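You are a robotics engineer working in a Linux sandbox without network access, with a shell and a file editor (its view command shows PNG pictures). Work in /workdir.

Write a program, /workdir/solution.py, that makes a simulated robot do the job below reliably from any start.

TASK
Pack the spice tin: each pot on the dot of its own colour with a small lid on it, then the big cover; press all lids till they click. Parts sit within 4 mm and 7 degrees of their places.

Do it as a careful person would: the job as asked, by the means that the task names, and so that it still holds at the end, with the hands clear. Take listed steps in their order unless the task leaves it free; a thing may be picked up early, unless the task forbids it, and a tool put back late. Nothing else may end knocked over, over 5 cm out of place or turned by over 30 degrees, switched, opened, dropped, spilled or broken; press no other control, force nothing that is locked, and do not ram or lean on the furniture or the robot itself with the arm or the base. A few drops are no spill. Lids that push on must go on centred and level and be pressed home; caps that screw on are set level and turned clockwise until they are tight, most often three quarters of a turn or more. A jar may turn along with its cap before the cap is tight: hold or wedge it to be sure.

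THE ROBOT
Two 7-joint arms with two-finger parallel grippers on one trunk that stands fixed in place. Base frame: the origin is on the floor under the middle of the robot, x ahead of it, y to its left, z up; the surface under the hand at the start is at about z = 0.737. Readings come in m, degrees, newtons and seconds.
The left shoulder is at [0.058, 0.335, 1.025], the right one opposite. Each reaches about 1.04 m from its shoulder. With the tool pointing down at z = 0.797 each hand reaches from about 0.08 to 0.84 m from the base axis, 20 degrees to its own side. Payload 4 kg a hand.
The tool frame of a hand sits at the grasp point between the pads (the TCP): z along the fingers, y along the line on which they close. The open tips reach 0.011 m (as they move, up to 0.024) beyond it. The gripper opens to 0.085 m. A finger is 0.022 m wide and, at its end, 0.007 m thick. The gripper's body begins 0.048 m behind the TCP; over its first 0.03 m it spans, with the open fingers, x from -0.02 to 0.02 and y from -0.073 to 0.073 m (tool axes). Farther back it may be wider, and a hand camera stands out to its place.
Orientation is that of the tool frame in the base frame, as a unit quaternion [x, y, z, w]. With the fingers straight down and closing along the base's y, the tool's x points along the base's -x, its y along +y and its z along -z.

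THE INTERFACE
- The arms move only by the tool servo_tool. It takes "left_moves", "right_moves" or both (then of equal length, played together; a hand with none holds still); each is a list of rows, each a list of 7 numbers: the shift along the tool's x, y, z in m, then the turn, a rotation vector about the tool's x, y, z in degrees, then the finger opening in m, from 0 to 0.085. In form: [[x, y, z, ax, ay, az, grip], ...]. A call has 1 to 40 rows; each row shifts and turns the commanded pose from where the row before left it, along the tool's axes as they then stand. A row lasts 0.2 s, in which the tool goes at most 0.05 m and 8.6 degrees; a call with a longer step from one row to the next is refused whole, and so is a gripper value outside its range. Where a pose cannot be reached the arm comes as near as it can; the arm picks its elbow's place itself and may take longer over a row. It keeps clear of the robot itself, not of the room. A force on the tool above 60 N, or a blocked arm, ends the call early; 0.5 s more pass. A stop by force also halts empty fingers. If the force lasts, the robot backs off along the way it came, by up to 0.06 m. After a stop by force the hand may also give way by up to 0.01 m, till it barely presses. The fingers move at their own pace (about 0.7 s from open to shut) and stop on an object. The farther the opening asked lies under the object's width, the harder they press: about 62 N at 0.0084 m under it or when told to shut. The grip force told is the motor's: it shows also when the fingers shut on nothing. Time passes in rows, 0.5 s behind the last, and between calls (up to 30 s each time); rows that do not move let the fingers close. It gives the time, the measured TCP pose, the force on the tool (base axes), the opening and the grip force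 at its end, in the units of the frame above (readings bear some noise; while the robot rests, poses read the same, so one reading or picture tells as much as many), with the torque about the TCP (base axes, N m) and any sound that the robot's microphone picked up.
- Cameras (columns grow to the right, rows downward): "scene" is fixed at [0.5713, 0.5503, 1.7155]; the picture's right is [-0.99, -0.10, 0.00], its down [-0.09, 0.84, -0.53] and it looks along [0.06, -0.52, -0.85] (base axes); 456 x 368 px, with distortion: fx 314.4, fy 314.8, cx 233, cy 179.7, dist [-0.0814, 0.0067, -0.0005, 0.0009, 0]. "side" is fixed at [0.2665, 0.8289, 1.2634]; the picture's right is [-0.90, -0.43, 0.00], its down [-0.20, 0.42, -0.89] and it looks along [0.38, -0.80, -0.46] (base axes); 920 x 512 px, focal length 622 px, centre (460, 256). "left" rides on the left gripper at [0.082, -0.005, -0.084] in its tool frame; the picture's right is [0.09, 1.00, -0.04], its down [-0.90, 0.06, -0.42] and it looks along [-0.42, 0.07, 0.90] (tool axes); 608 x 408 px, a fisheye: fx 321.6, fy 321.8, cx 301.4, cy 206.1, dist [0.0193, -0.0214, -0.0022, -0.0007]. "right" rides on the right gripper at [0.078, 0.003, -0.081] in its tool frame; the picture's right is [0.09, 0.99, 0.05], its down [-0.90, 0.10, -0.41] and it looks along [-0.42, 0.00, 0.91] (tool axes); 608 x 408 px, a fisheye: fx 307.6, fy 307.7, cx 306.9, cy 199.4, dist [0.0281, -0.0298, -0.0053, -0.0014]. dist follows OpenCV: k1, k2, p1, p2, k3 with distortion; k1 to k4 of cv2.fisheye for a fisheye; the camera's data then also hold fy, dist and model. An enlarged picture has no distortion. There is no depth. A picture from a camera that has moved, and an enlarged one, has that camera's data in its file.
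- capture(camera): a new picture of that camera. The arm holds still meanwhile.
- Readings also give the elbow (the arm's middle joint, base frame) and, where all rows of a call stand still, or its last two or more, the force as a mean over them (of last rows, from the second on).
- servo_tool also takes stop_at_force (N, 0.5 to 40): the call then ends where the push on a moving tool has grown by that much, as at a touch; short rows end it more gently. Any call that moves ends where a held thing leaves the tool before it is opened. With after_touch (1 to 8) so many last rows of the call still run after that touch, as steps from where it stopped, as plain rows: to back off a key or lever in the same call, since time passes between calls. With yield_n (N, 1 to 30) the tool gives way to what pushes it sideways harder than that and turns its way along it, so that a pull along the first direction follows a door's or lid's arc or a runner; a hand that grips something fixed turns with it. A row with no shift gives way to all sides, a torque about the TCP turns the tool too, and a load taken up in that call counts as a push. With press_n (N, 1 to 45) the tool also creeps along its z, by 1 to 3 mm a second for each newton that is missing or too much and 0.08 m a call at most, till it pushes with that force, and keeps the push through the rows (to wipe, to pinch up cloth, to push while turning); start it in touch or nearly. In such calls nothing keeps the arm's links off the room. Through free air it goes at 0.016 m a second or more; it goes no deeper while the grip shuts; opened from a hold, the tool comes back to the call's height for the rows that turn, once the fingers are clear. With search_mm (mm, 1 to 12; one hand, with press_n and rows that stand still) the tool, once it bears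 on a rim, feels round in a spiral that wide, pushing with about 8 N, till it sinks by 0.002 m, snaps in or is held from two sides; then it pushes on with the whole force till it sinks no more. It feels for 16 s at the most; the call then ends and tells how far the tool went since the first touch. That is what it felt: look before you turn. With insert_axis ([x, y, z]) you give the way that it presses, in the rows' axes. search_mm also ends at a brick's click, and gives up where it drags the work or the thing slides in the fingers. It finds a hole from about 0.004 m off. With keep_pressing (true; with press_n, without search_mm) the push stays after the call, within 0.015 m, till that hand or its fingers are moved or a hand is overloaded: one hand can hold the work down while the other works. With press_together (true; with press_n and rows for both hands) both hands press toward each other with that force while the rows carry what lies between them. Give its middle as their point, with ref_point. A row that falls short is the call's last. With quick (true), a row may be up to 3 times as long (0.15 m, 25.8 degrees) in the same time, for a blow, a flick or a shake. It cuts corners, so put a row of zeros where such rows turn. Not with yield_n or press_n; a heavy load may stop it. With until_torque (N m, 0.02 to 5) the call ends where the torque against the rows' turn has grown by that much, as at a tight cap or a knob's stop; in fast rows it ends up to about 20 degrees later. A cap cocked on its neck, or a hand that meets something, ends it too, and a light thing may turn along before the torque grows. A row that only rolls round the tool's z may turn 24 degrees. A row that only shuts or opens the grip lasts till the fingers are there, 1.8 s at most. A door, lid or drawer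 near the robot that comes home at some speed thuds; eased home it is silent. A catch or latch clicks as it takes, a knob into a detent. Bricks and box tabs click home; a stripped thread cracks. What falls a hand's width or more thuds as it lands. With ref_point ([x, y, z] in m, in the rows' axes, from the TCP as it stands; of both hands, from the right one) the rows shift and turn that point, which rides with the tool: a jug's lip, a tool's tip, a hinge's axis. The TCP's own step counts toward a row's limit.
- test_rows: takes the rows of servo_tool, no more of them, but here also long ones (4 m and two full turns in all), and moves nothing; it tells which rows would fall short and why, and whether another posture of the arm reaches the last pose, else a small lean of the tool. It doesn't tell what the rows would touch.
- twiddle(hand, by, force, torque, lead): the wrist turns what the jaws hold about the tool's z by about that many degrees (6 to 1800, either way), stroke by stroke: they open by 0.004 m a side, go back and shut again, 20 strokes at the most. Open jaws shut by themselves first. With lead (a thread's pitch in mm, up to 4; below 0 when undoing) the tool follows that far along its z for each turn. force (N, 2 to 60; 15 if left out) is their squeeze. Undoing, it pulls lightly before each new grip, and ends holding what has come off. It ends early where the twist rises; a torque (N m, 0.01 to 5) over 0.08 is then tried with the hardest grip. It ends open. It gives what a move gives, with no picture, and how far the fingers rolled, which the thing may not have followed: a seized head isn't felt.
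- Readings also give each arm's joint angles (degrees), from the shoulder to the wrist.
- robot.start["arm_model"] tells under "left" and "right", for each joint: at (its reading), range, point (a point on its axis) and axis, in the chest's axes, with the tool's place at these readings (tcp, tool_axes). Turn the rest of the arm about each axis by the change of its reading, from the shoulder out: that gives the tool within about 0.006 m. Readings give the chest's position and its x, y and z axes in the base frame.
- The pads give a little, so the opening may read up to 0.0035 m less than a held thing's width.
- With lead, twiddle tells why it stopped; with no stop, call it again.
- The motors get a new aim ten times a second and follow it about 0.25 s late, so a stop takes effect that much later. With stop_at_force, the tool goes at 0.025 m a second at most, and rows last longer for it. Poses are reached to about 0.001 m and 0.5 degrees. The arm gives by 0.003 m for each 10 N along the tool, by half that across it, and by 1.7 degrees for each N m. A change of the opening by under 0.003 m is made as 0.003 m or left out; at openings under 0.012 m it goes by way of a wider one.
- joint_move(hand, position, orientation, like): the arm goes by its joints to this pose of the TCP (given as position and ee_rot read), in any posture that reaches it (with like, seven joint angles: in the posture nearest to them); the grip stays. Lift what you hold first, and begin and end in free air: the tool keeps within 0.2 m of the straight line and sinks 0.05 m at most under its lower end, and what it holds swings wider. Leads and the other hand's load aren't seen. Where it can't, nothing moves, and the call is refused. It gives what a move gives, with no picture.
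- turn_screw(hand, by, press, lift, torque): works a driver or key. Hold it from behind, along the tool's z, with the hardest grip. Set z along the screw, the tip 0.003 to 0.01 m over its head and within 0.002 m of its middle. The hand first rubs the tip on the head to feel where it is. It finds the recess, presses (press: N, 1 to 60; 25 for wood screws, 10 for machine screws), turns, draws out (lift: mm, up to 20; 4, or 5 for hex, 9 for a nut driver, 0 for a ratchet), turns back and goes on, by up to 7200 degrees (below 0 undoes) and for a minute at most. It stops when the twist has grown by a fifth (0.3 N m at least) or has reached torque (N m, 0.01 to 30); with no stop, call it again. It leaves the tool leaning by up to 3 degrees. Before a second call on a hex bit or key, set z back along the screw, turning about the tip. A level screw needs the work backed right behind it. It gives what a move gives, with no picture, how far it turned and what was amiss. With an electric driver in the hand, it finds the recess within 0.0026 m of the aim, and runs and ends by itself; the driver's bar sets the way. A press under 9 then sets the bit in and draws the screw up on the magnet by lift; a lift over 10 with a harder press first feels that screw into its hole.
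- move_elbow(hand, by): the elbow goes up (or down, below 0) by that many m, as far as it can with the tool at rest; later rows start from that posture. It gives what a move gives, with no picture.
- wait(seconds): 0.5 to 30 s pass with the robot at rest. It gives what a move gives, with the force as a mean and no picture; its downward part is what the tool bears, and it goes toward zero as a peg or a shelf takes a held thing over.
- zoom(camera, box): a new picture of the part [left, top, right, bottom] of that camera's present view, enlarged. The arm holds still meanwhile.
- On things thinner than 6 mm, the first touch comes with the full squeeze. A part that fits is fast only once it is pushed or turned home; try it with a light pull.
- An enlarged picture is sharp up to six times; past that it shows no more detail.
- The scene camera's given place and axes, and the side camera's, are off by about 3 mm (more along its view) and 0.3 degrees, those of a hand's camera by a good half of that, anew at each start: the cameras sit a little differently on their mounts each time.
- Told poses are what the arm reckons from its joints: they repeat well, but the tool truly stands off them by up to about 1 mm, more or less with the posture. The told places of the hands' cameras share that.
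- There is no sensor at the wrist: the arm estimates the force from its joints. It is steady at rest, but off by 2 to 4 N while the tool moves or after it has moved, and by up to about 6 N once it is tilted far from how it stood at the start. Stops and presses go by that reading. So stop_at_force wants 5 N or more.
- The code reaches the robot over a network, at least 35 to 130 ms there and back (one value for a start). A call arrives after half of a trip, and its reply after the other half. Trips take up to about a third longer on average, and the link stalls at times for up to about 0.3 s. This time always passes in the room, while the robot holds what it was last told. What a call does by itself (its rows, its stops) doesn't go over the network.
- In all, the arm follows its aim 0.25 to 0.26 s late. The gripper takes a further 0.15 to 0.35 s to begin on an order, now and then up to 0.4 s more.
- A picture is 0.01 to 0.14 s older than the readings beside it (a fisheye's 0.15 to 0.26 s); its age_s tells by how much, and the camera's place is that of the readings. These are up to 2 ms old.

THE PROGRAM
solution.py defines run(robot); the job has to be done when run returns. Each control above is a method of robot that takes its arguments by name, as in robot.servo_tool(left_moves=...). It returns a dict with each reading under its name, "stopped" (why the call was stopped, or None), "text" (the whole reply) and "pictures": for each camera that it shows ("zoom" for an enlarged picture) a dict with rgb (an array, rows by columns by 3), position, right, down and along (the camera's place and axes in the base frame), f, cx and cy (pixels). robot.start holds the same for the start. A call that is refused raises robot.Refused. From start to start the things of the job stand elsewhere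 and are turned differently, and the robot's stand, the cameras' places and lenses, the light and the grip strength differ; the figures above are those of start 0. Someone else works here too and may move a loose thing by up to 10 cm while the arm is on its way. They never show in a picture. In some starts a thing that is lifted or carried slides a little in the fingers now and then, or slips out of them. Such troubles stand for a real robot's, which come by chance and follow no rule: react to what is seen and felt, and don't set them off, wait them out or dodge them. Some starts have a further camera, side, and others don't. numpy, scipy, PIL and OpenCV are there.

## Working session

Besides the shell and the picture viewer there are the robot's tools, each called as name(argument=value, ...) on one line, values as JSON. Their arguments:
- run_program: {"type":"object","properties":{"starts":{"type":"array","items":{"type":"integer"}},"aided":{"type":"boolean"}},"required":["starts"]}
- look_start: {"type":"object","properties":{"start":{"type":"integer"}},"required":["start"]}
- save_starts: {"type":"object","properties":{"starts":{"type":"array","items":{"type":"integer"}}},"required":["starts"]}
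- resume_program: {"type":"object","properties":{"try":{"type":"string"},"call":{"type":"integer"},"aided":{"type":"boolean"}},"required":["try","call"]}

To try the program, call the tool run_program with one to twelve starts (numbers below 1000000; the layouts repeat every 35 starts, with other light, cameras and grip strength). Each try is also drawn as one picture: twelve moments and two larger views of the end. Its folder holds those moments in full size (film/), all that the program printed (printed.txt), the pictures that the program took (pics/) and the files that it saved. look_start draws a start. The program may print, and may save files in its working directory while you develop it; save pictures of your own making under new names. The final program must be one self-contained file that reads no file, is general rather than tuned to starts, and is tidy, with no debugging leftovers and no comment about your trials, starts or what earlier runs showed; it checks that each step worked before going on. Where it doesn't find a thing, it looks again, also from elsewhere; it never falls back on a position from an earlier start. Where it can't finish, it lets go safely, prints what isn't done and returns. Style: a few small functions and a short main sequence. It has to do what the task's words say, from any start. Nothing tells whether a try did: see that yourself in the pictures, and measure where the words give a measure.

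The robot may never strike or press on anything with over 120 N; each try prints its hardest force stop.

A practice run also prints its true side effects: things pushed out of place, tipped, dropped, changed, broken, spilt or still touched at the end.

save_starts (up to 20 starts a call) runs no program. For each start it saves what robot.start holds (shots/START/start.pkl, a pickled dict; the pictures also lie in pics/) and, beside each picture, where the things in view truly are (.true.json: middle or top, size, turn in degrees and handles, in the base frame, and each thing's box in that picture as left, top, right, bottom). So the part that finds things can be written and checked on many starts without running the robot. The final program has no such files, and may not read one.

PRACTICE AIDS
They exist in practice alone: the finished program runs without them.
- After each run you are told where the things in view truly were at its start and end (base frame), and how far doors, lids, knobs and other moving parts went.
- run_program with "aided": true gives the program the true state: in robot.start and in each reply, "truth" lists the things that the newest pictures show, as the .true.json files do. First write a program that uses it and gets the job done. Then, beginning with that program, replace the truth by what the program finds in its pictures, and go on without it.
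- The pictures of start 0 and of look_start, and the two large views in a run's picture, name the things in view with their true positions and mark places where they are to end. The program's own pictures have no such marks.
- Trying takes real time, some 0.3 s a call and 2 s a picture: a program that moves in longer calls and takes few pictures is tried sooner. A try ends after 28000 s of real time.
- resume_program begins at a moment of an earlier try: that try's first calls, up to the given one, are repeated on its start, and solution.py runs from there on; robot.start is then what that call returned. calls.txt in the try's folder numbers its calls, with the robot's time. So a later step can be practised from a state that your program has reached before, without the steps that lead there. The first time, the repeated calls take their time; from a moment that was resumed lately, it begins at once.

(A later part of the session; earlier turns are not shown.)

View /workdir/v/a.png

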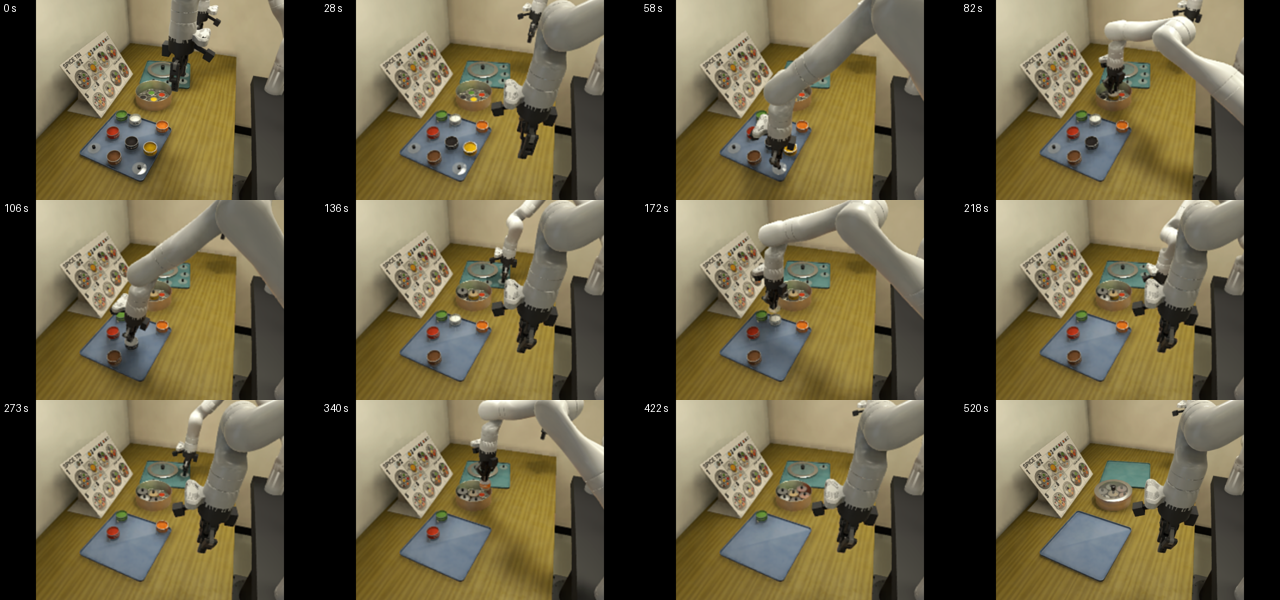

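run_program(starts=[247,248,249,250,251,252,253,254,255,256,257,258])

```text
start 247: the program ran to its end; ended at 471 s after 268 calls; force stops 0; side effects: none; picture: runs/021_start247/film.png
truly, at the start (base frame, m): spice tin middle [0.713, -0.027, 0.78], turned -100.0 degrees; turmeric pot middle [0.673, 0.168, 0.771], turned -83.0 degrees; chilli pot middle [0.741, 0.312, 0.771], turned 149.0 degrees; coriander pot middle [0.542, 0.284, 0.771], turned 36.0 degrees; mustard pot middle [0.595, 0.137, 0.771], turned -1.0 degrees; salt pot middle [0.765, 0.207, 0.771], turned -162.0 degrees; cumin pot middle [0.652, 0.276, 0.771], turned 106.0 degrees; lentil pot middle [0.621, 0.374, 0.771], turned -80.0 degrees; pot lid middle [0.462, 0.185, 0.758], turned -148.0 degrees; pot lid middle [0.713, 0.383, 0.762], turned 153.0 degrees; pot lid middle [0.626, -0.21, 0.762], turned -30.0 degrees; pot lid middle [0.643, -0.296, 0.762], turned -122.0 degrees; pot lid middle [0.633, -0.416, 0.762], turned -49.0 degrees; pot lid middle [0.698, -0.21, 0.762], turned -19.0 degrees; pot lid middle [0.805, -0.175, 0.762], turned 171.0 degrees; tin cover middle [0.79, -0.345, 0.77], turned 162.0 degrees
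truly, at the end (base frame, m): spice tin middle [0.712, -0.026, 0.78], turned -100.0 degrees; turmeric pot middle [0.712, -0.026, 0.771], turned -96.0 degrees; chilli pot middle [0.701, -0.089, 0.771], turned 118.0 degrees; coriander pot middle [0.76, -0.067, 0.771], turned 5.0 degrees; mustard pot middle [0.772, -0.004, 0.771], turned -17.0 degrees; salt pot middle [0.723, 0.037, 0.771], turned -176.0 degrees; cumin pot middle [0.662, 0.015, 0.771], turned 83.0 degrees; lentil pot middle [0.652, -0.048, 0.771], turned -117.0 degrees; pot lid middle [0.712, -0.026, 0.797], turned -156.0 degrees; pot lid middle [0.723, 0.037, 0.797], turned 124.0 degrees; pot lid middle [0.662, 0.015, 0.797], turned 6.0 degrees; pot lid middle [0.701, -0.089, 0.797], turned -85.0 degrees; pot lid middle [0.772, -0.004, 0.797], turned -12.0 degrees; pot lid middle [0.652, -0.048, 0.797], turned 13.0 degrees; pot lid middle [0.76, -0.067, 0.797], turned -179.0 degrees; tin cover middle [0.712, -0.026, 0.823], turned -172.0 degrees
The tin is packed and all lids have clicked.

start 248: the program ran to its end; ended at 476 s after 282 calls; force stops 0; side effects: none; picture: runs/021_start248/film.png
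truly, at the start (base frame, m): spice tin middle [0.678, 0.0, 0.768], turned -78.0 degrees; turmeric pot middle [0.729, 0.372, 0.76], turned -1.0 degrees; chilli pot middle [0.719, 0.297, 0.76], turned 67.0 degrees; coriander pot middle [0.568, 0.216, 0.76], turned -105.0 degrees; mustard pot middle [0.833, 0.236, 0.76], turned -141.0 degrees; salt pot middle [0.685, 0.186, 0.76], turned 30.0 degrees; cumin pot middle [0.622, 0.33, 0.76], turned 104.0 degrees; lentil pot middle [0.783, 0.163, 0.76], turned 162.0 degrees; pot lid middle [0.517, 0.316, 0.747], turned 53.0 degrees; pot lid middle [0.866, 0.319, 0.751], turned -126.0 degrees; pot lid middle [0.576, -0.184, 0.751], turned -33.0 degrees; pot lid middle [0.589, -0.284, 0.751], turned -42.0 degrees; pot lid middle [0.423, -0.314, 0.747], turned -157.0 degrees; pot lid middle [0.646, -0.164, 0.751], turned 144.0 degrees; pot lid middle [0.76, -0.154, 0.751], turned -124.0 degrees; tin cover middle [0.737, -0.305, 0.759], turned 127.0 degrees
truly, at the end (base frame, m): spice tin middle [0.678, 0.0, 0.768], turned -78.0 degrees; turmeric pot middle [0.679, 0.0, 0.76], turned -32.0 degrees; chilli pot middle [0.691, -0.057, 0.76], turned 38.0 degrees; coriander pot middle [0.735, -0.017, 0.76], turned -128.0 degrees; mustard pot middle [0.723, 0.041, 0.76], turned -158.0 degrees; salt pot middle [0.666, 0.059, 0.76], turned 20.0 degrees; cumin pot middle [0.621, 0.019, 0.76], turned 75.0 degrees; lentil pot middle [0.634, -0.039, 0.76], turned 141.0 degrees; pot lid middle [0.679, 0.0, 0.784], turned 27.0 degrees; pot lid middle [0.621, 0.019, 0.784], turned -154.0 degrees; pot lid middle [0.723, 0.041, 0.784], turned -12.0 degrees; pot lid middle [0.634, -0.039, 0.784], turned 11.0 degrees; pot lid middle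 [0.735, -0.017, 0.784], turned -136.0 degrees; pot lid middle [0.666, 0.059, 0.784], turned 161.0 degrees; pot lid middle [0.691, -0.057, 0.784], turned -77.0 degrees; tin cover middle [0.678, 0.0, 0.809], turned 154.0 degrees
Trouble: the small lid has moved.
The tin is packed and all lids have clicked.

start 249: the program ran to its end; ended at 470 s after 282 calls; force stops 0; side effects: none; picture: runs/021_start249/film.png
truly, at the start (base frame, m): spice tin middle [0.663, -0.034, 0.767], turned -98.0 degrees; turmeric pot middle [0.662, 0.317, 0.758], turned -92.0 degrees; chilli pot middle [0.515, 0.172, 0.758], turned 111.0 degrees; coriander pot middle [0.626, 0.24, 0.758], turned 84.0 degrees; mustard pot middle [0.71, 0.229, 0.758], turned -2.0 degrees; salt pot middle [0.54, 0.254, 0.758], turned 132.0 degrees; cumin pot middle [0.622, 0.158, 0.758], turned 26.0 degrees; lentil pot middle [0.711, 0.159, 0.758], turned 172.0 degrees; pot lid middle [0.571, 0.364, 0.749], turned -26.0 degrees; pot lid middle [0.733, 0.335, 0.749], turned 32.0 degrees; pot lid middle [0.553, -0.242, 0.749], turned -128.0 degrees; pot lid middle [0.544, -0.325, 0.749], turned 138.0 degrees; pot lid middle [0.561, -0.43, 0.749], turned 113.0 degrees; pot lid middle [0.633, -0.226, 0.749], turned -51.0 degrees; pot lid middle [0.714, -0.217, 0.749], turned 66.0 degrees; tin cover middle [0.68, -0.355, 0.757], turned -37.0 degrees
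truly, at the end (base frame, m): spice tin middle [0.665, -0.034, 0.767], turned -98.0 degrees; turmeric pot middle [0.665, -0.034, 0.758], turned -122.0 degrees; chilli pot middle [0.656, -0.097, 0.758], turned 85.0 degrees; coriander pot middle [0.716, -0.073, 0.758], turned 61.0 degrees; mustard pot middle [0.723, -0.011, 0.758], turned -20.0 degrees; salt pot middle [0.673, 0.029, 0.758], turned 115.0 degrees; cumin pot middle [0.613, 0.005, 0.758], turned 12.0 degrees; lentil pot middle [0.605, -0.058, 0.758], turned 152.0 degrees; pot lid middle [0.665, -0.034, 0.784], turned -61.0 degrees; pot lid middle [0.723, -0.011, 0.784], turned 4.0 degrees; pot lid middle [0.673, 0.029, 0.784], turned -72.0 degrees; pot lid middle [0.605, -0.058, 0.784], turned -163.0 degrees; pot lid middle [0.656, -0.097, 0.784], turned 146.0 degrees; pot lid middle [0.613, 0.005, 0.784], turned 0.0 degrees; pot lid middle [0.716, -0.073, 0.784], turned 117.0 degrees; tin cover middle [0.665, -0.034, 0.811], turned -9.0 degrees
The tin is packed and all lids have clicked.

start 250: the program ran to its end; ended at 509 s after 292 calls; force stops 0; side effects: none; picture: runs/021_start250/film.png
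truly, at the start (base frame, m): spice tin middle [0.694, 0.001, 0.782], turned 171.0 degrees; turmeric pot middle [0.75, 0.274, 0.773], turned 129.0 degrees; chilli pot middle [0.568, 0.3, 0.773], turned 140.0 degrees; coriander pot middle [0.634, 0.176, 0.773], turned -104.0 degrees; mustard pot middle [0.723, 0.184, 0.773], turned 124.0 degrees; salt pot middle [0.54, 0.225, 0.773], turned -44.0 degrees; cumin pot middle [0.678, 0.397, 0.773], turned -156.0 degrees; lentil pot middle [0.646, 0.281, 0.773], turned 160.0 degrees; pot lid middle [0.596, 0.38, 0.764], turned -33.0 degrees; pot lid middle [0.749, 0.359, 0.764], turned -146.0 degrees; pot lid middle [0.561, -0.222, 0.764], turned -9.0 degrees; pot lid middle [0.562, -0.306, 0.764], turned -140.0 degrees; pot lid middle [0.5, -0.379, 0.76], turned -122.0 degrees; pot lid middle [0.653, -0.2, 0.764], turned -18.0 degrees; pot lid middle [0.75, -0.182, 0.764], turned -173.0 degrees; tin cover middle [0.76, -0.326, 0.772], turned -153.0 degrees
truly, at the end (base frame, m): spice tin middle [0.694, 0.001, 0.782], turned 171.0 degrees; turmeric pot middle [0.694, 0.001, 0.773], turned 106.0 degrees; chilli pot middle [0.632, 0.01, 0.773], turned 113.0 degrees; coriander pot middle [0.654, -0.048, 0.773], turned -122.0 degrees; mustard pot middle [0.716, -0.058, 0.773], turned 105.0 degrees; salt pot middle [0.756, -0.009, 0.773], turned -68.0 degrees; cumin pot middle [0.734, 0.05, 0.773], turned 175.0 degrees; lentil pot middle [0.671, 0.06, 0.773], turned 140.0 degrees; pot lid middle [0.694, 0.001, 0.799], turned -65.0 degrees; pot lid middle [0.734, 0.05, 0.799], turned -171.0 degrees; pot lid middle [0.671, 0.06, 0.799], turned 44.0 degrees; pot lid middle [0.654, -0.048, 0.799], turned -101.0 degrees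; pot lid middle [0.756, -0.009, 0.799], turned -91.0 degrees; pot lid middle [0.632, 0.01, 0.799], turned 31.0 degrees; pot lid middle [0.716, -0.058, 0.799], turned -128.0 degrees; tin cover middle [0.694, 0.001, 0.825], turned -126.0 degrees
The tin is packed and all lids have clicked.

start 251: the program ran to its end; ended at 469 s after 279 calls; force stops 0; side effects: none; picture: runs/021_start251/film.png
truly, at the start (base frame, m): spice tin middle [0.611, 0.093, 0.783], turned 111.0 degrees; turmeric pot middle [0.652, 0.273, 0.773], turned -125.0 degrees; chilli pot middle [0.554, 0.411, 0.773], turned 5.0 degrees; coriander pot middle [0.784, 0.38, 0.773], turned -47.0 degrees; mustard pot middle [0.783, 0.262, 0.773], turned -174.0 degrees; salt pot middle [0.644, 0.491, 0.773], turned -39.0 degrees; cumin pot middle [0.644, 0.385, 0.773], turned 3.0 degrees; lentil pot middle [0.568, 0.256, 0.773], turned -165.0 degrees; pot lid middle [0.489, 0.324, 0.762], turned -87.0 degrees; pot lid middle [0.749, 0.474, 0.763], turned -25.0 degrees; pot lid middle [0.541, -0.15, 0.763], turned 162.0 degrees; pot lid middle [0.585, -0.238, 0.763], turned -97.0 degrees; pot lid middle [0.435, -0.342, 0.76], turned 0.0 degrees; pot lid middle [0.623, -0.104, 0.763], turned 165.0 degrees; pot lid middle [0.732, -0.059, 0.763], turned -108.0 degrees; tin cover middle [0.749, -0.21, 0.772], turned -81.0 degrees
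truly, at the end (base frame, m): spice tin middle [0.611, 0.093, 0.783], turned 111.0 degrees; turmeric pot middle [0.611, 0.093, 0.773], turned -143.0 degrees; chilli pot middle [0.587, 0.155, 0.773], turned -24.0 degrees; coriander pot middle [0.546, 0.104, 0.773], turned -77.0 degrees; mustard pot middle [0.57, 0.042, 0.773], turned 161.0 degrees; salt pot middle [0.635, 0.032, 0.773], turned -82.0 degrees; cumin pot middle [0.675, 0.083, 0.773], turned -25.0 degrees; lentil pot middle [0.652, 0.144, 0.773], turned -174.0 degrees; pot lid middle [0.611, 0.093, 0.8], turned -108.0 degrees; pot lid middle [0.652, 0.144, 0.8], turned -54.0 degrees; pot lid middle [0.675, 0.083, 0.8], turned -172.0 degrees; pot lid middle [0.57, 0.042, 0.8], turned -42.0 degrees; pot lid middle [0.546, 0.104, 0.8], turned 69.0 degrees; pot lid middle [0.587, 0.155, 0.8], turned -177.0 degrees; pot lid middle [0.635, 0.032, 0.8], turned -106.0 degrees; tin cover middle [0.611, 0.093, 0.827], turned -54.0 degrees
The tin is packed and all lids have clicked.

start 252: the program ran to its end; ended at 463 s after 267 calls; force stops 0; side effects: none; picture: runs/021_start252/film.png
truly, at the start (base frame, m): spice tin middle [0.673, 0.037, 0.767], turned -92.0 degrees; turmeric pot middle [0.573, 0.207, 0.758], turned 103.0 degrees; chilli pot middle [0.584, 0.315, 0.758], turned -139.0 degrees; coriander pot middle [0.693, 0.191, 0.758], turned -101.0 degrees; mustard pot middle [0.788, 0.232, 0.758], turned -176.0 degrees; salt pot middle [0.674, 0.302, 0.758], turned 139.0 degrees; cumin pot middle [0.758, 0.324, 0.758], turned -9.0 degrees; lentil pot middle [0.661, 0.396, 0.758], turned 37.0 degrees; pot lid middle [0.504, 0.214, 0.745], turned 50.0 degrees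; pot lid middle [0.793, 0.422, 0.749], turned 114.0 degrees; pot lid middle [0.578, -0.154, 0.749], turned -167.0 degrees; pot lid middle [0.623, -0.238, 0.749], turned 24.0 degrees; pot lid middle [0.511, -0.306, 0.745], turned 100.0 degrees; pot lid middle [0.675, -0.145, 0.749], turned 179.0 degrees; pot lid middle [0.773, -0.115, 0.749], turned 133.0 degrees; tin cover middle [0.763, -0.263, 0.757], turned 118.0 degrees
truly, at the end (base frame, m): spice tin middle [0.673, 0.037, 0.767], turned -92.0 degrees; turmeric pot middle [0.673, 0.037, 0.758], turned 90.0 degrees; chilli pot middle [0.671, -0.024, 0.758], turned -168.0 degrees; coriander pot middle [0.724, 0.005, 0.758], turned -114.0 degrees; mustard pot middle [0.726, 0.066, 0.758], turned 170.0 degrees; salt pot middle [0.674, 0.098, 0.758], turned 121.0 degrees; cumin pot middle [0.621, 0.069, 0.758], turned -33.0 degrees; lentil pot middle [0.619, 0.008, 0.758], turned 1.0 degrees; pot lid middle [0.673, 0.037, 0.783], turned 39.0 degrees; pot lid middle [0.674, 0.098, 0.783], turned 85.0 degrees; pot lid middle [0.726, 0.066, 0.783], turned -147.0 degrees; pot lid middle [0.671, -0.024, 0.783], turned 76.0 degrees; pot lid middle [0.619, 0.008, 0.783], turned 160.0 degrees; pot lid middle [0.621, 0.069, 0.783], turned -168.0 degrees; pot lid middle [0.724, 0.005, 0.783], turned -175.0 degrees; tin cover middle [0.673, 0.037, 0.808], turned 143.0 degrees
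The tin is packed and all lids have clicked.

start 253: the program ran to its end; ended at 565 s after 332 calls; force stops 0; side effects: none; picture: runs/021_start253/film.png
truly, at the start (base frame, m): spice tin middle [0.691, 0.002, 0.776], turned -94.0 degrees; turmeric pot middle [0.674, 0.298, 0.767], turned -94.0 degrees; chilli pot middle [0.589, 0.192, 0.767], turned 36.0 degrees; coriander pot middle [0.668, 0.371, 0.767], turned -16.0 degrees; mustard pot middle [0.802, 0.215, 0.767], turned -134.0 degrees; salt pot middle [0.58, 0.267, 0.767], turned -121.0 degrees; cumin pot middle [0.718, 0.184, 0.767], turned -30.0 degrees; lentil pot middle [0.778, 0.291, 0.767], turned 144.0 degrees; pot lid middle [0.41, 0.282, 0.753], turned 140.0 degrees; pot lid middle [0.749, 0.398, 0.757], turned 84.0 degrees; pot lid middle [0.531, -0.225, 0.757], turned 160.0 degrees; pot lid middle [0.55, -0.286, 0.757], turned -177.0 degrees; pot lid middle [0.48, -0.381, 0.753], turned 48.0 degrees; pot lid middle [0.594, -0.207, 0.757], turned -130.0 degrees; pot lid middle [0.723, -0.154, 0.757], turned -20.0 degrees; tin cover middle [0.711, -0.305, 0.766], turned -123.0 degrees
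truly, at the end (base frame, m): spice tin middle [0.691, 0.002, 0.776], turned -94.0 degrees; turmeric pot middle [0.691, 0.002, 0.767], turned -119.0 degrees; chilli pot middle [0.686, -0.065, 0.767], turned 19.0 degrees; coriander pot middle [0.747, -0.035, 0.767], turned -48.0 degrees; mustard pot middle [0.751, 0.031, 0.767], turned -148.0 degrees; salt pot middle [0.695, 0.07, 0.767], turned -136.0 degrees; cumin pot middle [0.635, 0.039, 0.767], turned -44.0 degrees; lentil pot middle [0.632, -0.028, 0.767], turned 114.0 degrees; pot lid middle [0.691, 0.002, 0.794], turned 120.0 degrees; pot lid middle [0.751, 0.031, 0.794], turned 55.0 degrees; pot lid middle [0.695, 0.07, 0.794], turned -142.0 degrees; pot lid middle [0.632, -0.028, 0.794], turned -121.0 degrees; pot lid middle [0.747, -0.035, 0.794], turned 121.0 degrees; pot lid middle [0.635, 0.039, 0.794], turned -77.0 degrees; pot lid middle [0.686, -0.065, 0.794], turned 18.0 degrees; tin cover middle [0.691, 0.002, 0.821], turned -97.0 degrees
Trouble: the small lid has moved.
The tin is packed and all lids have clicked.

start 254: the program ran to its end; ended at 506 s after 294 calls; force stops 0; side effects: none; picture: runs/021_start254/film.png
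truly, at the start (base frame, m): spice tin middle [0.7, 0.043, 0.782], turned -177.0 degrees; turmeric pot middle [0.656, -0.246, 0.773], turned -34.0 degrees; chilli pot middle [0.578, -0.345, 0.773], turned 21.0 degrees; coriander pot middle [0.583, -0.226, 0.773], turned 137.0 degrees; mustard pot middle [0.752, -0.223, 0.773], turned 42.0 degrees; salt pot middle [0.657, -0.131, 0.773], turned -78.0 degrees; cumin pot middle [0.744, -0.323, 0.773], turned 97.0 degrees; lentil pot middle [0.659, -0.335, 0.773], turned -34.0 degrees; pot lid middle [0.417, 0.271, 0.76], turned 133.0 degrees; pot lid middle [0.735, -0.148, 0.765], turned -34.0 degrees; pot lid middle [0.583, 0.444, 0.765], turned -105.0 degrees; pot lid middle [0.573, 0.351, 0.765], turned -172.0 degrees; pot lid middle [0.44, -0.242, 0.76], turned 146.0 degrees; pot lid middle [0.671, 0.426, 0.765], turned 111.0 degrees; pot lid middle [0.763, 0.413, 0.765], turned -128.0 degrees; tin cover middle [0.707, 0.281, 0.772], turned -77.0 degrees
truly, at the end (base frame, m): spice tin middle [0.7, 0.043, 0.782], turned -177.0 degrees; turmeric pot middle [0.7, 0.042, 0.773], turned -12.0 degrees; chilli pot middle [0.64, 0.038, 0.773], turned 54.0 degrees; coriander pot middle [0.673, -0.011, 0.773], turned 153.0 degrees; mustard pot middle [0.733, -0.008, 0.773], turned 59.0 degrees; salt pot middle [0.759, 0.046, 0.773], turned -62.0 degrees; cumin pot middle [0.727, 0.096, 0.773], turned 129.0 degrees; lentil pot middle [0.667, 0.092, 0.773], turned 1.0 degrees; pot lid middle [0.759, 0.046, 0.797], turned 122.0 degrees; pot lid middle [0.727, 0.096, 0.797], turned -26.0 degrees; pot lid middle [0.64, 0.038, 0.797], turned -180.0 degrees; pot lid middle [0.667, 0.092, 0.797], turned 147.0 degrees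; pot lid middle [0.7, 0.042, 0.797], turned 162.0 degrees; pot lid middle [0.673, -0.011, 0.797], turned 36.0 degrees; pot lid middle [0.733, -0.008, 0.797], turned 153.0 degrees; tin cover middle [0.7, 0.043, 0.822], turned -101.0 degrees
Trouble: the fingers are empty.
The tin is packed and all lids have clicked.

start 255: the program ran to its end; ended at 461 s after 261 calls; force stops 0; side effects: none; picture: runs/021_start255/film.png
truly, at the start (base frame, m): spice tin middle [0.666, 0.01, 0.769], turned -85.0 degrees; turmeric pot middle [0.733, 0.299, 0.759], turned -132.0 degrees; chilli pot middle [0.506, 0.181, 0.759], turned 155.0 degrees; coriander pot middle [0.513, 0.291, 0.759], turned 96.0 degrees; mustard pot middle [0.728, 0.226, 0.759], turned -40.0 degrees; salt pot middle [0.647, 0.197, 0.759], turned -1.0 degrees; cumin pot middle [0.594, 0.406, 0.759], turned 62.0 degrees; lentil pot middle [0.605, 0.3, 0.759], turned -85.0 degrees; pot lid middle [0.488, 0.412, 0.749], turned -80.0 degrees; pot lid middle [0.726, 0.415, 0.749], turned 131.0 degrees; pot lid middle [0.576, -0.172, 0.749], turned -165.0 degrees; pot lid middle [0.583, -0.269, 0.749], turned -46.0 degrees; pot lid middle [0.467, -0.246, 0.746], turned 82.0 degrees; pot lid middle [0.66, -0.183, 0.749], turned 59.0 degrees; pot lid middle [0.757, -0.165, 0.749], turned -95.0 degrees; tin cover middle [0.74, -0.317, 0.758], turned 109.0 degrees
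truly, at the end (base frame, m): spice tin middle [0.666, 0.01, 0.769], turned -85.0 degrees; turmeric pot middle [0.665, 0.01, 0.759], turned -157.0 degrees; chilli pot middle [0.672, -0.056, 0.759], turned 131.0 degrees; coriander pot middle [0.728, -0.019, 0.759], turned 74.0 degrees; mustard pot middle [0.721, 0.049, 0.759], turned -54.0 degrees; salt pot middle [0.66, 0.077, 0.759], turned -10.0 degrees; cumin pot middle [0.605, 0.038, 0.759], turned 26.0 degrees; lentil pot middle [0.612, -0.029, 0.759], turned -115.0 degrees; pot lid middle [0.665, 0.01, 0.787], turned -118.0 degrees; pot lid middle [0.728, -0.019, 0.787], turned 96.0 degrees; pot lid middle [0.66, 0.077, 0.787], turned -147.0 degrees; pot lid middle [0.612, -0.029, 0.787], turned -13.0 degrees; pot lid middle [0.721, 0.049, 0.787], turned 119.0 degrees; pot lid middle [0.605, 0.038, 0.787], turned 110.0 degrees; pot lid middle [0.672, -0.056, 0.787], turned -85.0 degrees; tin cover middle [0.666, 0.01, 0.815], turned 138.0 degrees
The tin is packed and all lids have clicked.

start 256: the program ran to its end; ended at 496 s after 285 calls; force stops 0; side effects: none; picture: runs/021_start256/film.png
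truly, at the start (base frame, m): spice tin middle [0.602, -0.061, 0.78], turned 76.0 degrees; turmeric pot middle [0.521, 0.165, 0.77], turned 167.0 degrees; chilli pot middle [0.758, 0.241, 0.77], turned 10.0 degrees; coriander pot middle [0.665, 0.329, 0.77], turned 5.0 degrees; mustard pot middle [0.741, 0.15, 0.77], turned -49.0 degrees; salt pot middle [0.532, 0.251, 0.77], turned 90.0 degrees; cumin pot middle [0.623, 0.123, 0.77], turned -84.0 degrees; lentil pot middle [0.654, 0.218, 0.77], turned -5.0 degrees; pot lid middle [0.54, 0.328, 0.761], turned 4.0 degrees; pot lid middle [0.767, 0.315, 0.761], turned 116.0 degrees; pot lid middle [0.505, -0.263, 0.761], turned 143.0 degrees; pot lid middle [0.502, -0.351, 0.761], turned 173.0 degrees; pot lid middle [0.528, -0.445, 0.761], turned -119.0 degrees; pot lid middle [0.585, -0.258, 0.761], turned -52.0 degrees; pot lid middle [0.704, -0.198, 0.761], turned 160.0 degrees; tin cover middle [0.69, -0.368, 0.769], turned 17.0 degrees
truly, at the end (base frame, m): spice tin middle [0.602, -0.061, 0.78], turned 76.0 degrees; turmeric pot middle [0.602, -0.061, 0.77], turned 152.0 degrees; chilli pot middle [0.618, 0.0, 0.77], turned -13.0 degrees; coriander pot middle [0.556, -0.016, 0.77], turned -30.0 degrees; mustard pot middle [0.54, -0.079, 0.77], turned -75.0 degrees; salt pot middle [0.585, -0.124, 0.77], turned 59.0 degrees; cumin pot middle [0.648, -0.105, 0.77], turned -101.0 degrees; lentil pot middle [0.664, -0.043, 0.77], turned -26.0 degrees; pot lid middle [0.602, -0.061, 0.796], turned -30.0 degrees; pot lid middle [0.664, -0.043, 0.796], turned 72.0 degrees; pot lid middle [0.618, 0.0, 0.796], turned -162.0 degrees; pot lid middle [0.54, -0.079, 0.796], turned -131.0 degrees; pot lid middle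 [0.648, -0.105, 0.796], turned -83.0 degrees; pot lid middle [0.556, -0.016, 0.796], turned 2.0 degrees; pot lid middle [0.585, -0.124, 0.796], turned -159.0 degrees; tin cover middle [0.602, -0.061, 0.823], turned 47.0 degrees
The tin is packed and all lids have clicked.

start 257: the program ran to its end; ended at 550 s after 317 calls; force stops 0; side effects: none; picture: runs/021_start257/film.png
truly, at the start (base frame, m): spice tin middle [0.7, -0.067, 0.772], turned -22.0 degrees; turmeric pot middle [0.671, 0.258, 0.763], turned -4.0 degrees; chilli pot middle [0.739, 0.115, 0.763], turned -80.0 degrees; coriander pot middle [0.722, 0.327, 0.763], turned -56.0 degrees; mustard pot middle [0.783, 0.207, 0.763], turned -18.0 degrees; salt pot middle [0.583, 0.264, 0.763], turned -140.0 degrees; cumin pot middle [0.643, 0.147, 0.763], turned -96.0 degrees; lentil pot middle [0.553, 0.169, 0.763], turned 174.0 degrees; pot lid middle [0.387, 0.203, 0.751], turned -18.0 degrees; pot lid middle [0.829, 0.287, 0.755], turned -131.0 degrees; pot lid middle [0.496, -0.267, 0.755], turned 1.0 degrees; pot lid middle [0.515, -0.366, 0.755], turned 101.0 degrees; pot lid middle [0.388, -0.367, 0.751], turned 54.0 degrees; pot lid middle [0.612, -0.265, 0.755], turned -51.0 degrees; pot lid middle [0.711, -0.213, 0.755], turned 117.0 degrees; tin cover middle [0.678, -0.403, 0.762], turned 37.0 degrees
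truly, at the end (base frame, m): spice tin middle [0.701, -0.069, 0.772], turned -23.0 degrees; turmeric pot middle [0.7, -0.069, 0.763], turned -30.0 degrees; chilli pot middle [0.756, -0.093, 0.763], turned -94.0 degrees; coriander pot middle [0.749, -0.032, 0.763], turned -83.0 degrees; mustard pot middle [0.693, -0.009, 0.763], turned -36.0 degrees; salt pot middle [0.643, -0.045, 0.763], turned -166.0 degrees; cumin pot middle [0.651, -0.106, 0.763], turned -115.0 degrees; lentil pot middle [0.708, -0.129, 0.763], turned 146.0 degrees; pot lid middle [0.7, -0.069, 0.788], turned -15.0 degrees; pot lid middle [0.749, -0.032, 0.788], turned -154.0 degrees; pot lid middle [0.756, -0.093, 0.788], turned 34.0 degrees; pot lid middle [0.651, -0.106, 0.788], turned 142.0 degrees; pot lid middle [0.693, -0.009, 0.788], turned 105.0 degrees; pot lid middle [0.643, -0.045, 0.788], turned 3.0 degrees; pot lid middle [0.708, -0.129, 0.788], turned 83.0 degrees; tin cover middle [0.701, -0.069, 0.814], turned 66.0 degrees
Trouble: the small lid has moved.
The tin is packed and all lids have clicked.

start 258: the program ran to its end; ended at 469 s after 272 calls; force stops 0; side effects: none; picture: runs/021_start258/film.png
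truly, at the start (base frame, m): spice tin middle [0.721, 0.036, 0.767], turned -81.0 degrees; turmeric pot middle [0.569, 0.332, 0.759], turned 87.0 degrees; chilli pot middle [0.697, 0.389, 0.759], turned 46.0 degrees; coriander pot middle [0.572, 0.248, 0.759], turned 6.0 degrees; mustard pot middle [0.633, 0.322, 0.759], turned -48.0 degrees; salt pot middle [0.771, 0.302, 0.759], turned 135.0 degrees; cumin pot middle [0.668, 0.192, 0.759], turned 140.0 degrees; lentil pot middle [0.738, 0.242, 0.759], turned -72.0 degrees; pot lid middle [0.451, 0.278, 0.747], turned -31.0 degrees; pot lid middle [0.779, 0.381, 0.751], turned -172.0 degrees; pot lid middle [0.586, -0.142, 0.751], turned 80.0 degrees; pot lid middle [0.585, -0.213, 0.751], turned -40.0 degrees; pot lid middle [0.587, -0.346, 0.751], turned 78.0 degrees; pot lid middle [0.701, -0.134, 0.751], turned 61.0 degrees; pot lid middle [0.771, -0.154, 0.751], turned 45.0 degrees; tin cover middle [0.733, -0.285, 0.758], turned -118.0 degrees
truly, at the end (base frame, m): spice tin middle [0.721, 0.036, 0.767], turned -81.0 degrees; turmeric pot middle [0.721, 0.036, 0.759], turned 62.0 degrees; chilli pot middle [0.73, -0.021, 0.759], turned 13.0 degrees; coriander pot middle [0.775, 0.015, 0.759], turned -8.0 degrees; mustard pot middle [0.766, 0.074, 0.759], turned -67.0 degrees; salt pot middle [0.711, 0.095, 0.759], turned 119.0 degrees; cumin pot middle [0.666, 0.057, 0.759], turned 129.0 degrees; lentil pot middle [0.676, -0.001, 0.759], turned -93.0 degrees; pot lid middle [0.721, 0.036, 0.782], turned -47.0 degrees; pot lid middle [0.766, 0.074, 0.782], turned 164.0 degrees; pot lid middle [0.775, 0.015, 0.782], turned 98.0 degrees; pot lid middle [0.711, 0.095, 0.782], turned 14.0 degrees;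 pot lid middle [0.73, -0.021, 0.782], turned 146.0 degrees; pot lid middle [0.666, 0.057, 0.782], turned 112.0 degrees; pot lid middle [0.676, -0.001, 0.782], turned 93.0 degrees; tin cover middle [0.721, 0.036, 0.807], turned -94.0 degrees
The tin is packed and all lids have clicked.
```

```bash
cd /workdir && cmp solution.py main_v4.py && wc -l solution.py && python -c "import ast;ast.parse(open('solution.py').read());print('ok')" && cat chk.py && python chk.py <<'EOF'
247 712 -26 780 -100 712 -26 701 -89 760 -67 772 -4 723 37 662 15 652 -48 771 797 712 -26 823
248 678 0 768 -78 679 0 691 -57 735 -17 723 41 666 59 621 19 634 -39 760 784 678 0 809
249 665 -34 767 -98 665 -34 656 -97 716 -73 723 -11 673 29 613 5 605 -58 758 784 665 -34 811
250 694 1 782 171 694 1 632 10 654 -48 716 -58 756 -9 734 50 671 60 773 799 694 1 825
251 611 93 783 111 611 93 587 155 546 104 570 42 635 32 675 83 652 144 773 800 611 93 827
252 673 37 767 -92 673 37 671 -24 724 5 726 66 674 98 621 69 619 8 758 783 673 37 808
253 691 2 776 -94 691 2 686 -65 747 -35 751 31 695 70 635 39 632 -28 767 794 691 2 821
254 700 43 782 -177 700 42 640 38 673 -11 733 -8 759 46 727 96 667 92 773 797 700 43 822
255 666 10 769 -85 665 10 672 -56 728 -19 721 49 660 77 605 38 612 -29 759 787 666 10 815
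256 602 -61 780 76 602 -61 618 0 556 -16 540 -79 585 -124 648 -105 664 -43 770 796 602 -61 823
257 701 -69 772 -23 700 -69 756 -93 749 -32 693 -9 643 -45 651 -106 708 -129 763 788 701 -69 814
258 721 36 767 -81 721 36 730 -21 775 15 766 74 711 95 666 57 676 -1 759 782 721 36 807
EOF
```

```text
597 solution.py
ok
import sys,json,glob,numpy as np
# start | tin x y z yaw | turmeric chilli coriander mustard salt cumin lentil (x y) | pot z, lid z | cover x y z   (mm)
for line in sys.stdin:
    v=list(map(float,line.split()))
    if not v: continue
    n=int(v[0]);T=json.load(open(glob.glob(f'shots/{n%35}/pics/*scene*.true.json')[0]));T=T if isinstance(T,list) else T['things']
    s=[t for t in T if t['name']=='spice tin'][0]['size'][0]/.198
    c=np.array(v[1:3]);P=np.reshape(v[5:19],(7,2))
    off=[np.linalg.norm(p-c-(k>0)*63.5*s*np.array([np.cos(a),np.sin(a)])) for k,p in enumerate(P) for a in [np.radians(v[4]+60*(k-1))]]
    print(n,'s=%.3f worst pot %.1f mm, lid %.1f, cover off %.1f up %.1f'%(s,max(off),(v[20]-v[19])/s,np.linalg.norm(v[21:23]-c),(v[23]-v[3])/s))
247 s=1.015 worst pot 1.4 mm, lid 25.6, cover off 0.0 up 42.4
248 s=0.944 worst pot 1.7 mm, lid 25.4, cover off 0.0 up 43.4
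249 s=1.020 worst pot 2.4 mm, lid 25.5, cover off 0.0 up 43.1
250 s=1.000 worst pot 1.2 mm, lid 26.0, cover off 0.0 up 43.0
251 s=1.040 worst pot 1.3 mm, lid 26.0, cover off 0.0 up 42.3
252 s=0.970 worst pot 1.4 mm, lid 25.8, cover off 0.0 up 42.3
253 s=1.061 worst pot 1.6 mm, lid 25.5, cover off 0.0 up 42.4
254 s=0.955 worst pot 1.9 mm, lid 25.1, cover off 0.0 up 41.9
255 s=1.066 worst pot 1.4 mm, lid 26.3, cover off 0.0 up 43.2
256 s=1.020 worst pot 1.9 mm, lid 25.5, cover off 0.0 up 42.1
257 s=0.975 worst pot 2.0 mm, lid 25.6, cover off 0.0 up 43.1
258 s=0.929 worst pot 1.3 mm, lid 24.8, cover off 0.0 up 43.0
```

```bash
cd /workdir && grep -nE "open\(|imwrite|imread|pickle|truth|np\.save|np\.load" solution.py; tail -n 70 solution.py
```

```text
        else:
            self.grasp(arm, pot, kit.seat(seat))
        if not self.clicks:
            arm.press()
        arm.taken_from = arm.tip()
        kit.things = [other for other in kit.things if other is not pot]
        self.lower(arm, CLOSED_POT, kit.seat(seat), 0.07, lambda view: self.seat_in(view, seat))
        self.let_go(arm)
        view = arm.look()
        goal = self.seat_in(view, seat)
        score, place = view.fit(kit.shape(CLOSED_POT.arcs), goal, 0.008, 0)
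        if score < 0.6 or apart(place, goal) > 0.003:
            raise Mishap("the pot is not in its seat")
        kit.filled.append(seat)

    def close(self):
        """Presses the cover on the tin, which shows through its glass."""
        kit = self.kit
        self.clicks.clear()
        if not kit.loose(COVER):
            raise Mishap("the cover is missing")
        cover = kit.loose(COVER)[0]
        arm = self.arm_for(cover.place, kit.tin)
        self.grasp(arm, cover, kit.tin)
        self.lower(arm, COVER, kit.tin, 0, lambda view: self.seat_in(view, 0) + 0.056 * kit.scale * UP)
        arm.press()
        self.let_go(arm)

    def clear_hands(self):
        """Puts back whatever is held and lifts the hands clear."""
        for arm in self.arms:
            if not arm.holds():
                arm.opening = max(arm.opening, 0.02)
            arm.rise(self.height(CLOSED_POT))
            if arm.holds():
                self.put_down(arm, arm.taken_from)

    def persist(self, step):
        """Tries a step till it works, starting afresh from what is seen after each mishap."""
        for attempt, swing in enumerate(SWINGS):
            for arm in self.arms:
                arm.swing = swing
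            try:
                if attempt:
                    self.clear_hands()
                if attempt or not self.kit.colours:
                    self.survey()
                step()
                return True
            except (Mishap, self.robot.Refused) as mishap:
                print(f"Trouble: {mishap}.")
        return False

    def withdraw(self):
        for _ in SWINGS:
            with suppress(Mishap, self.robot.Refused):
                self.clear_hands()
                self.use(None)
                return


def run(robot):
    job = Job(robot)
    done = all(job.persist(job.pack) for _ in SEATS) and job.persist(job.close)
    job.withdraw()
    if done:
        print("The tin is packed and all lids have clicked.")
    else:
        left = len(job.kit.free_seats())
        print(f"Not done: {left} of {len(SEATS)} pots are still to be packed, and the cover to be pressed on.")
```

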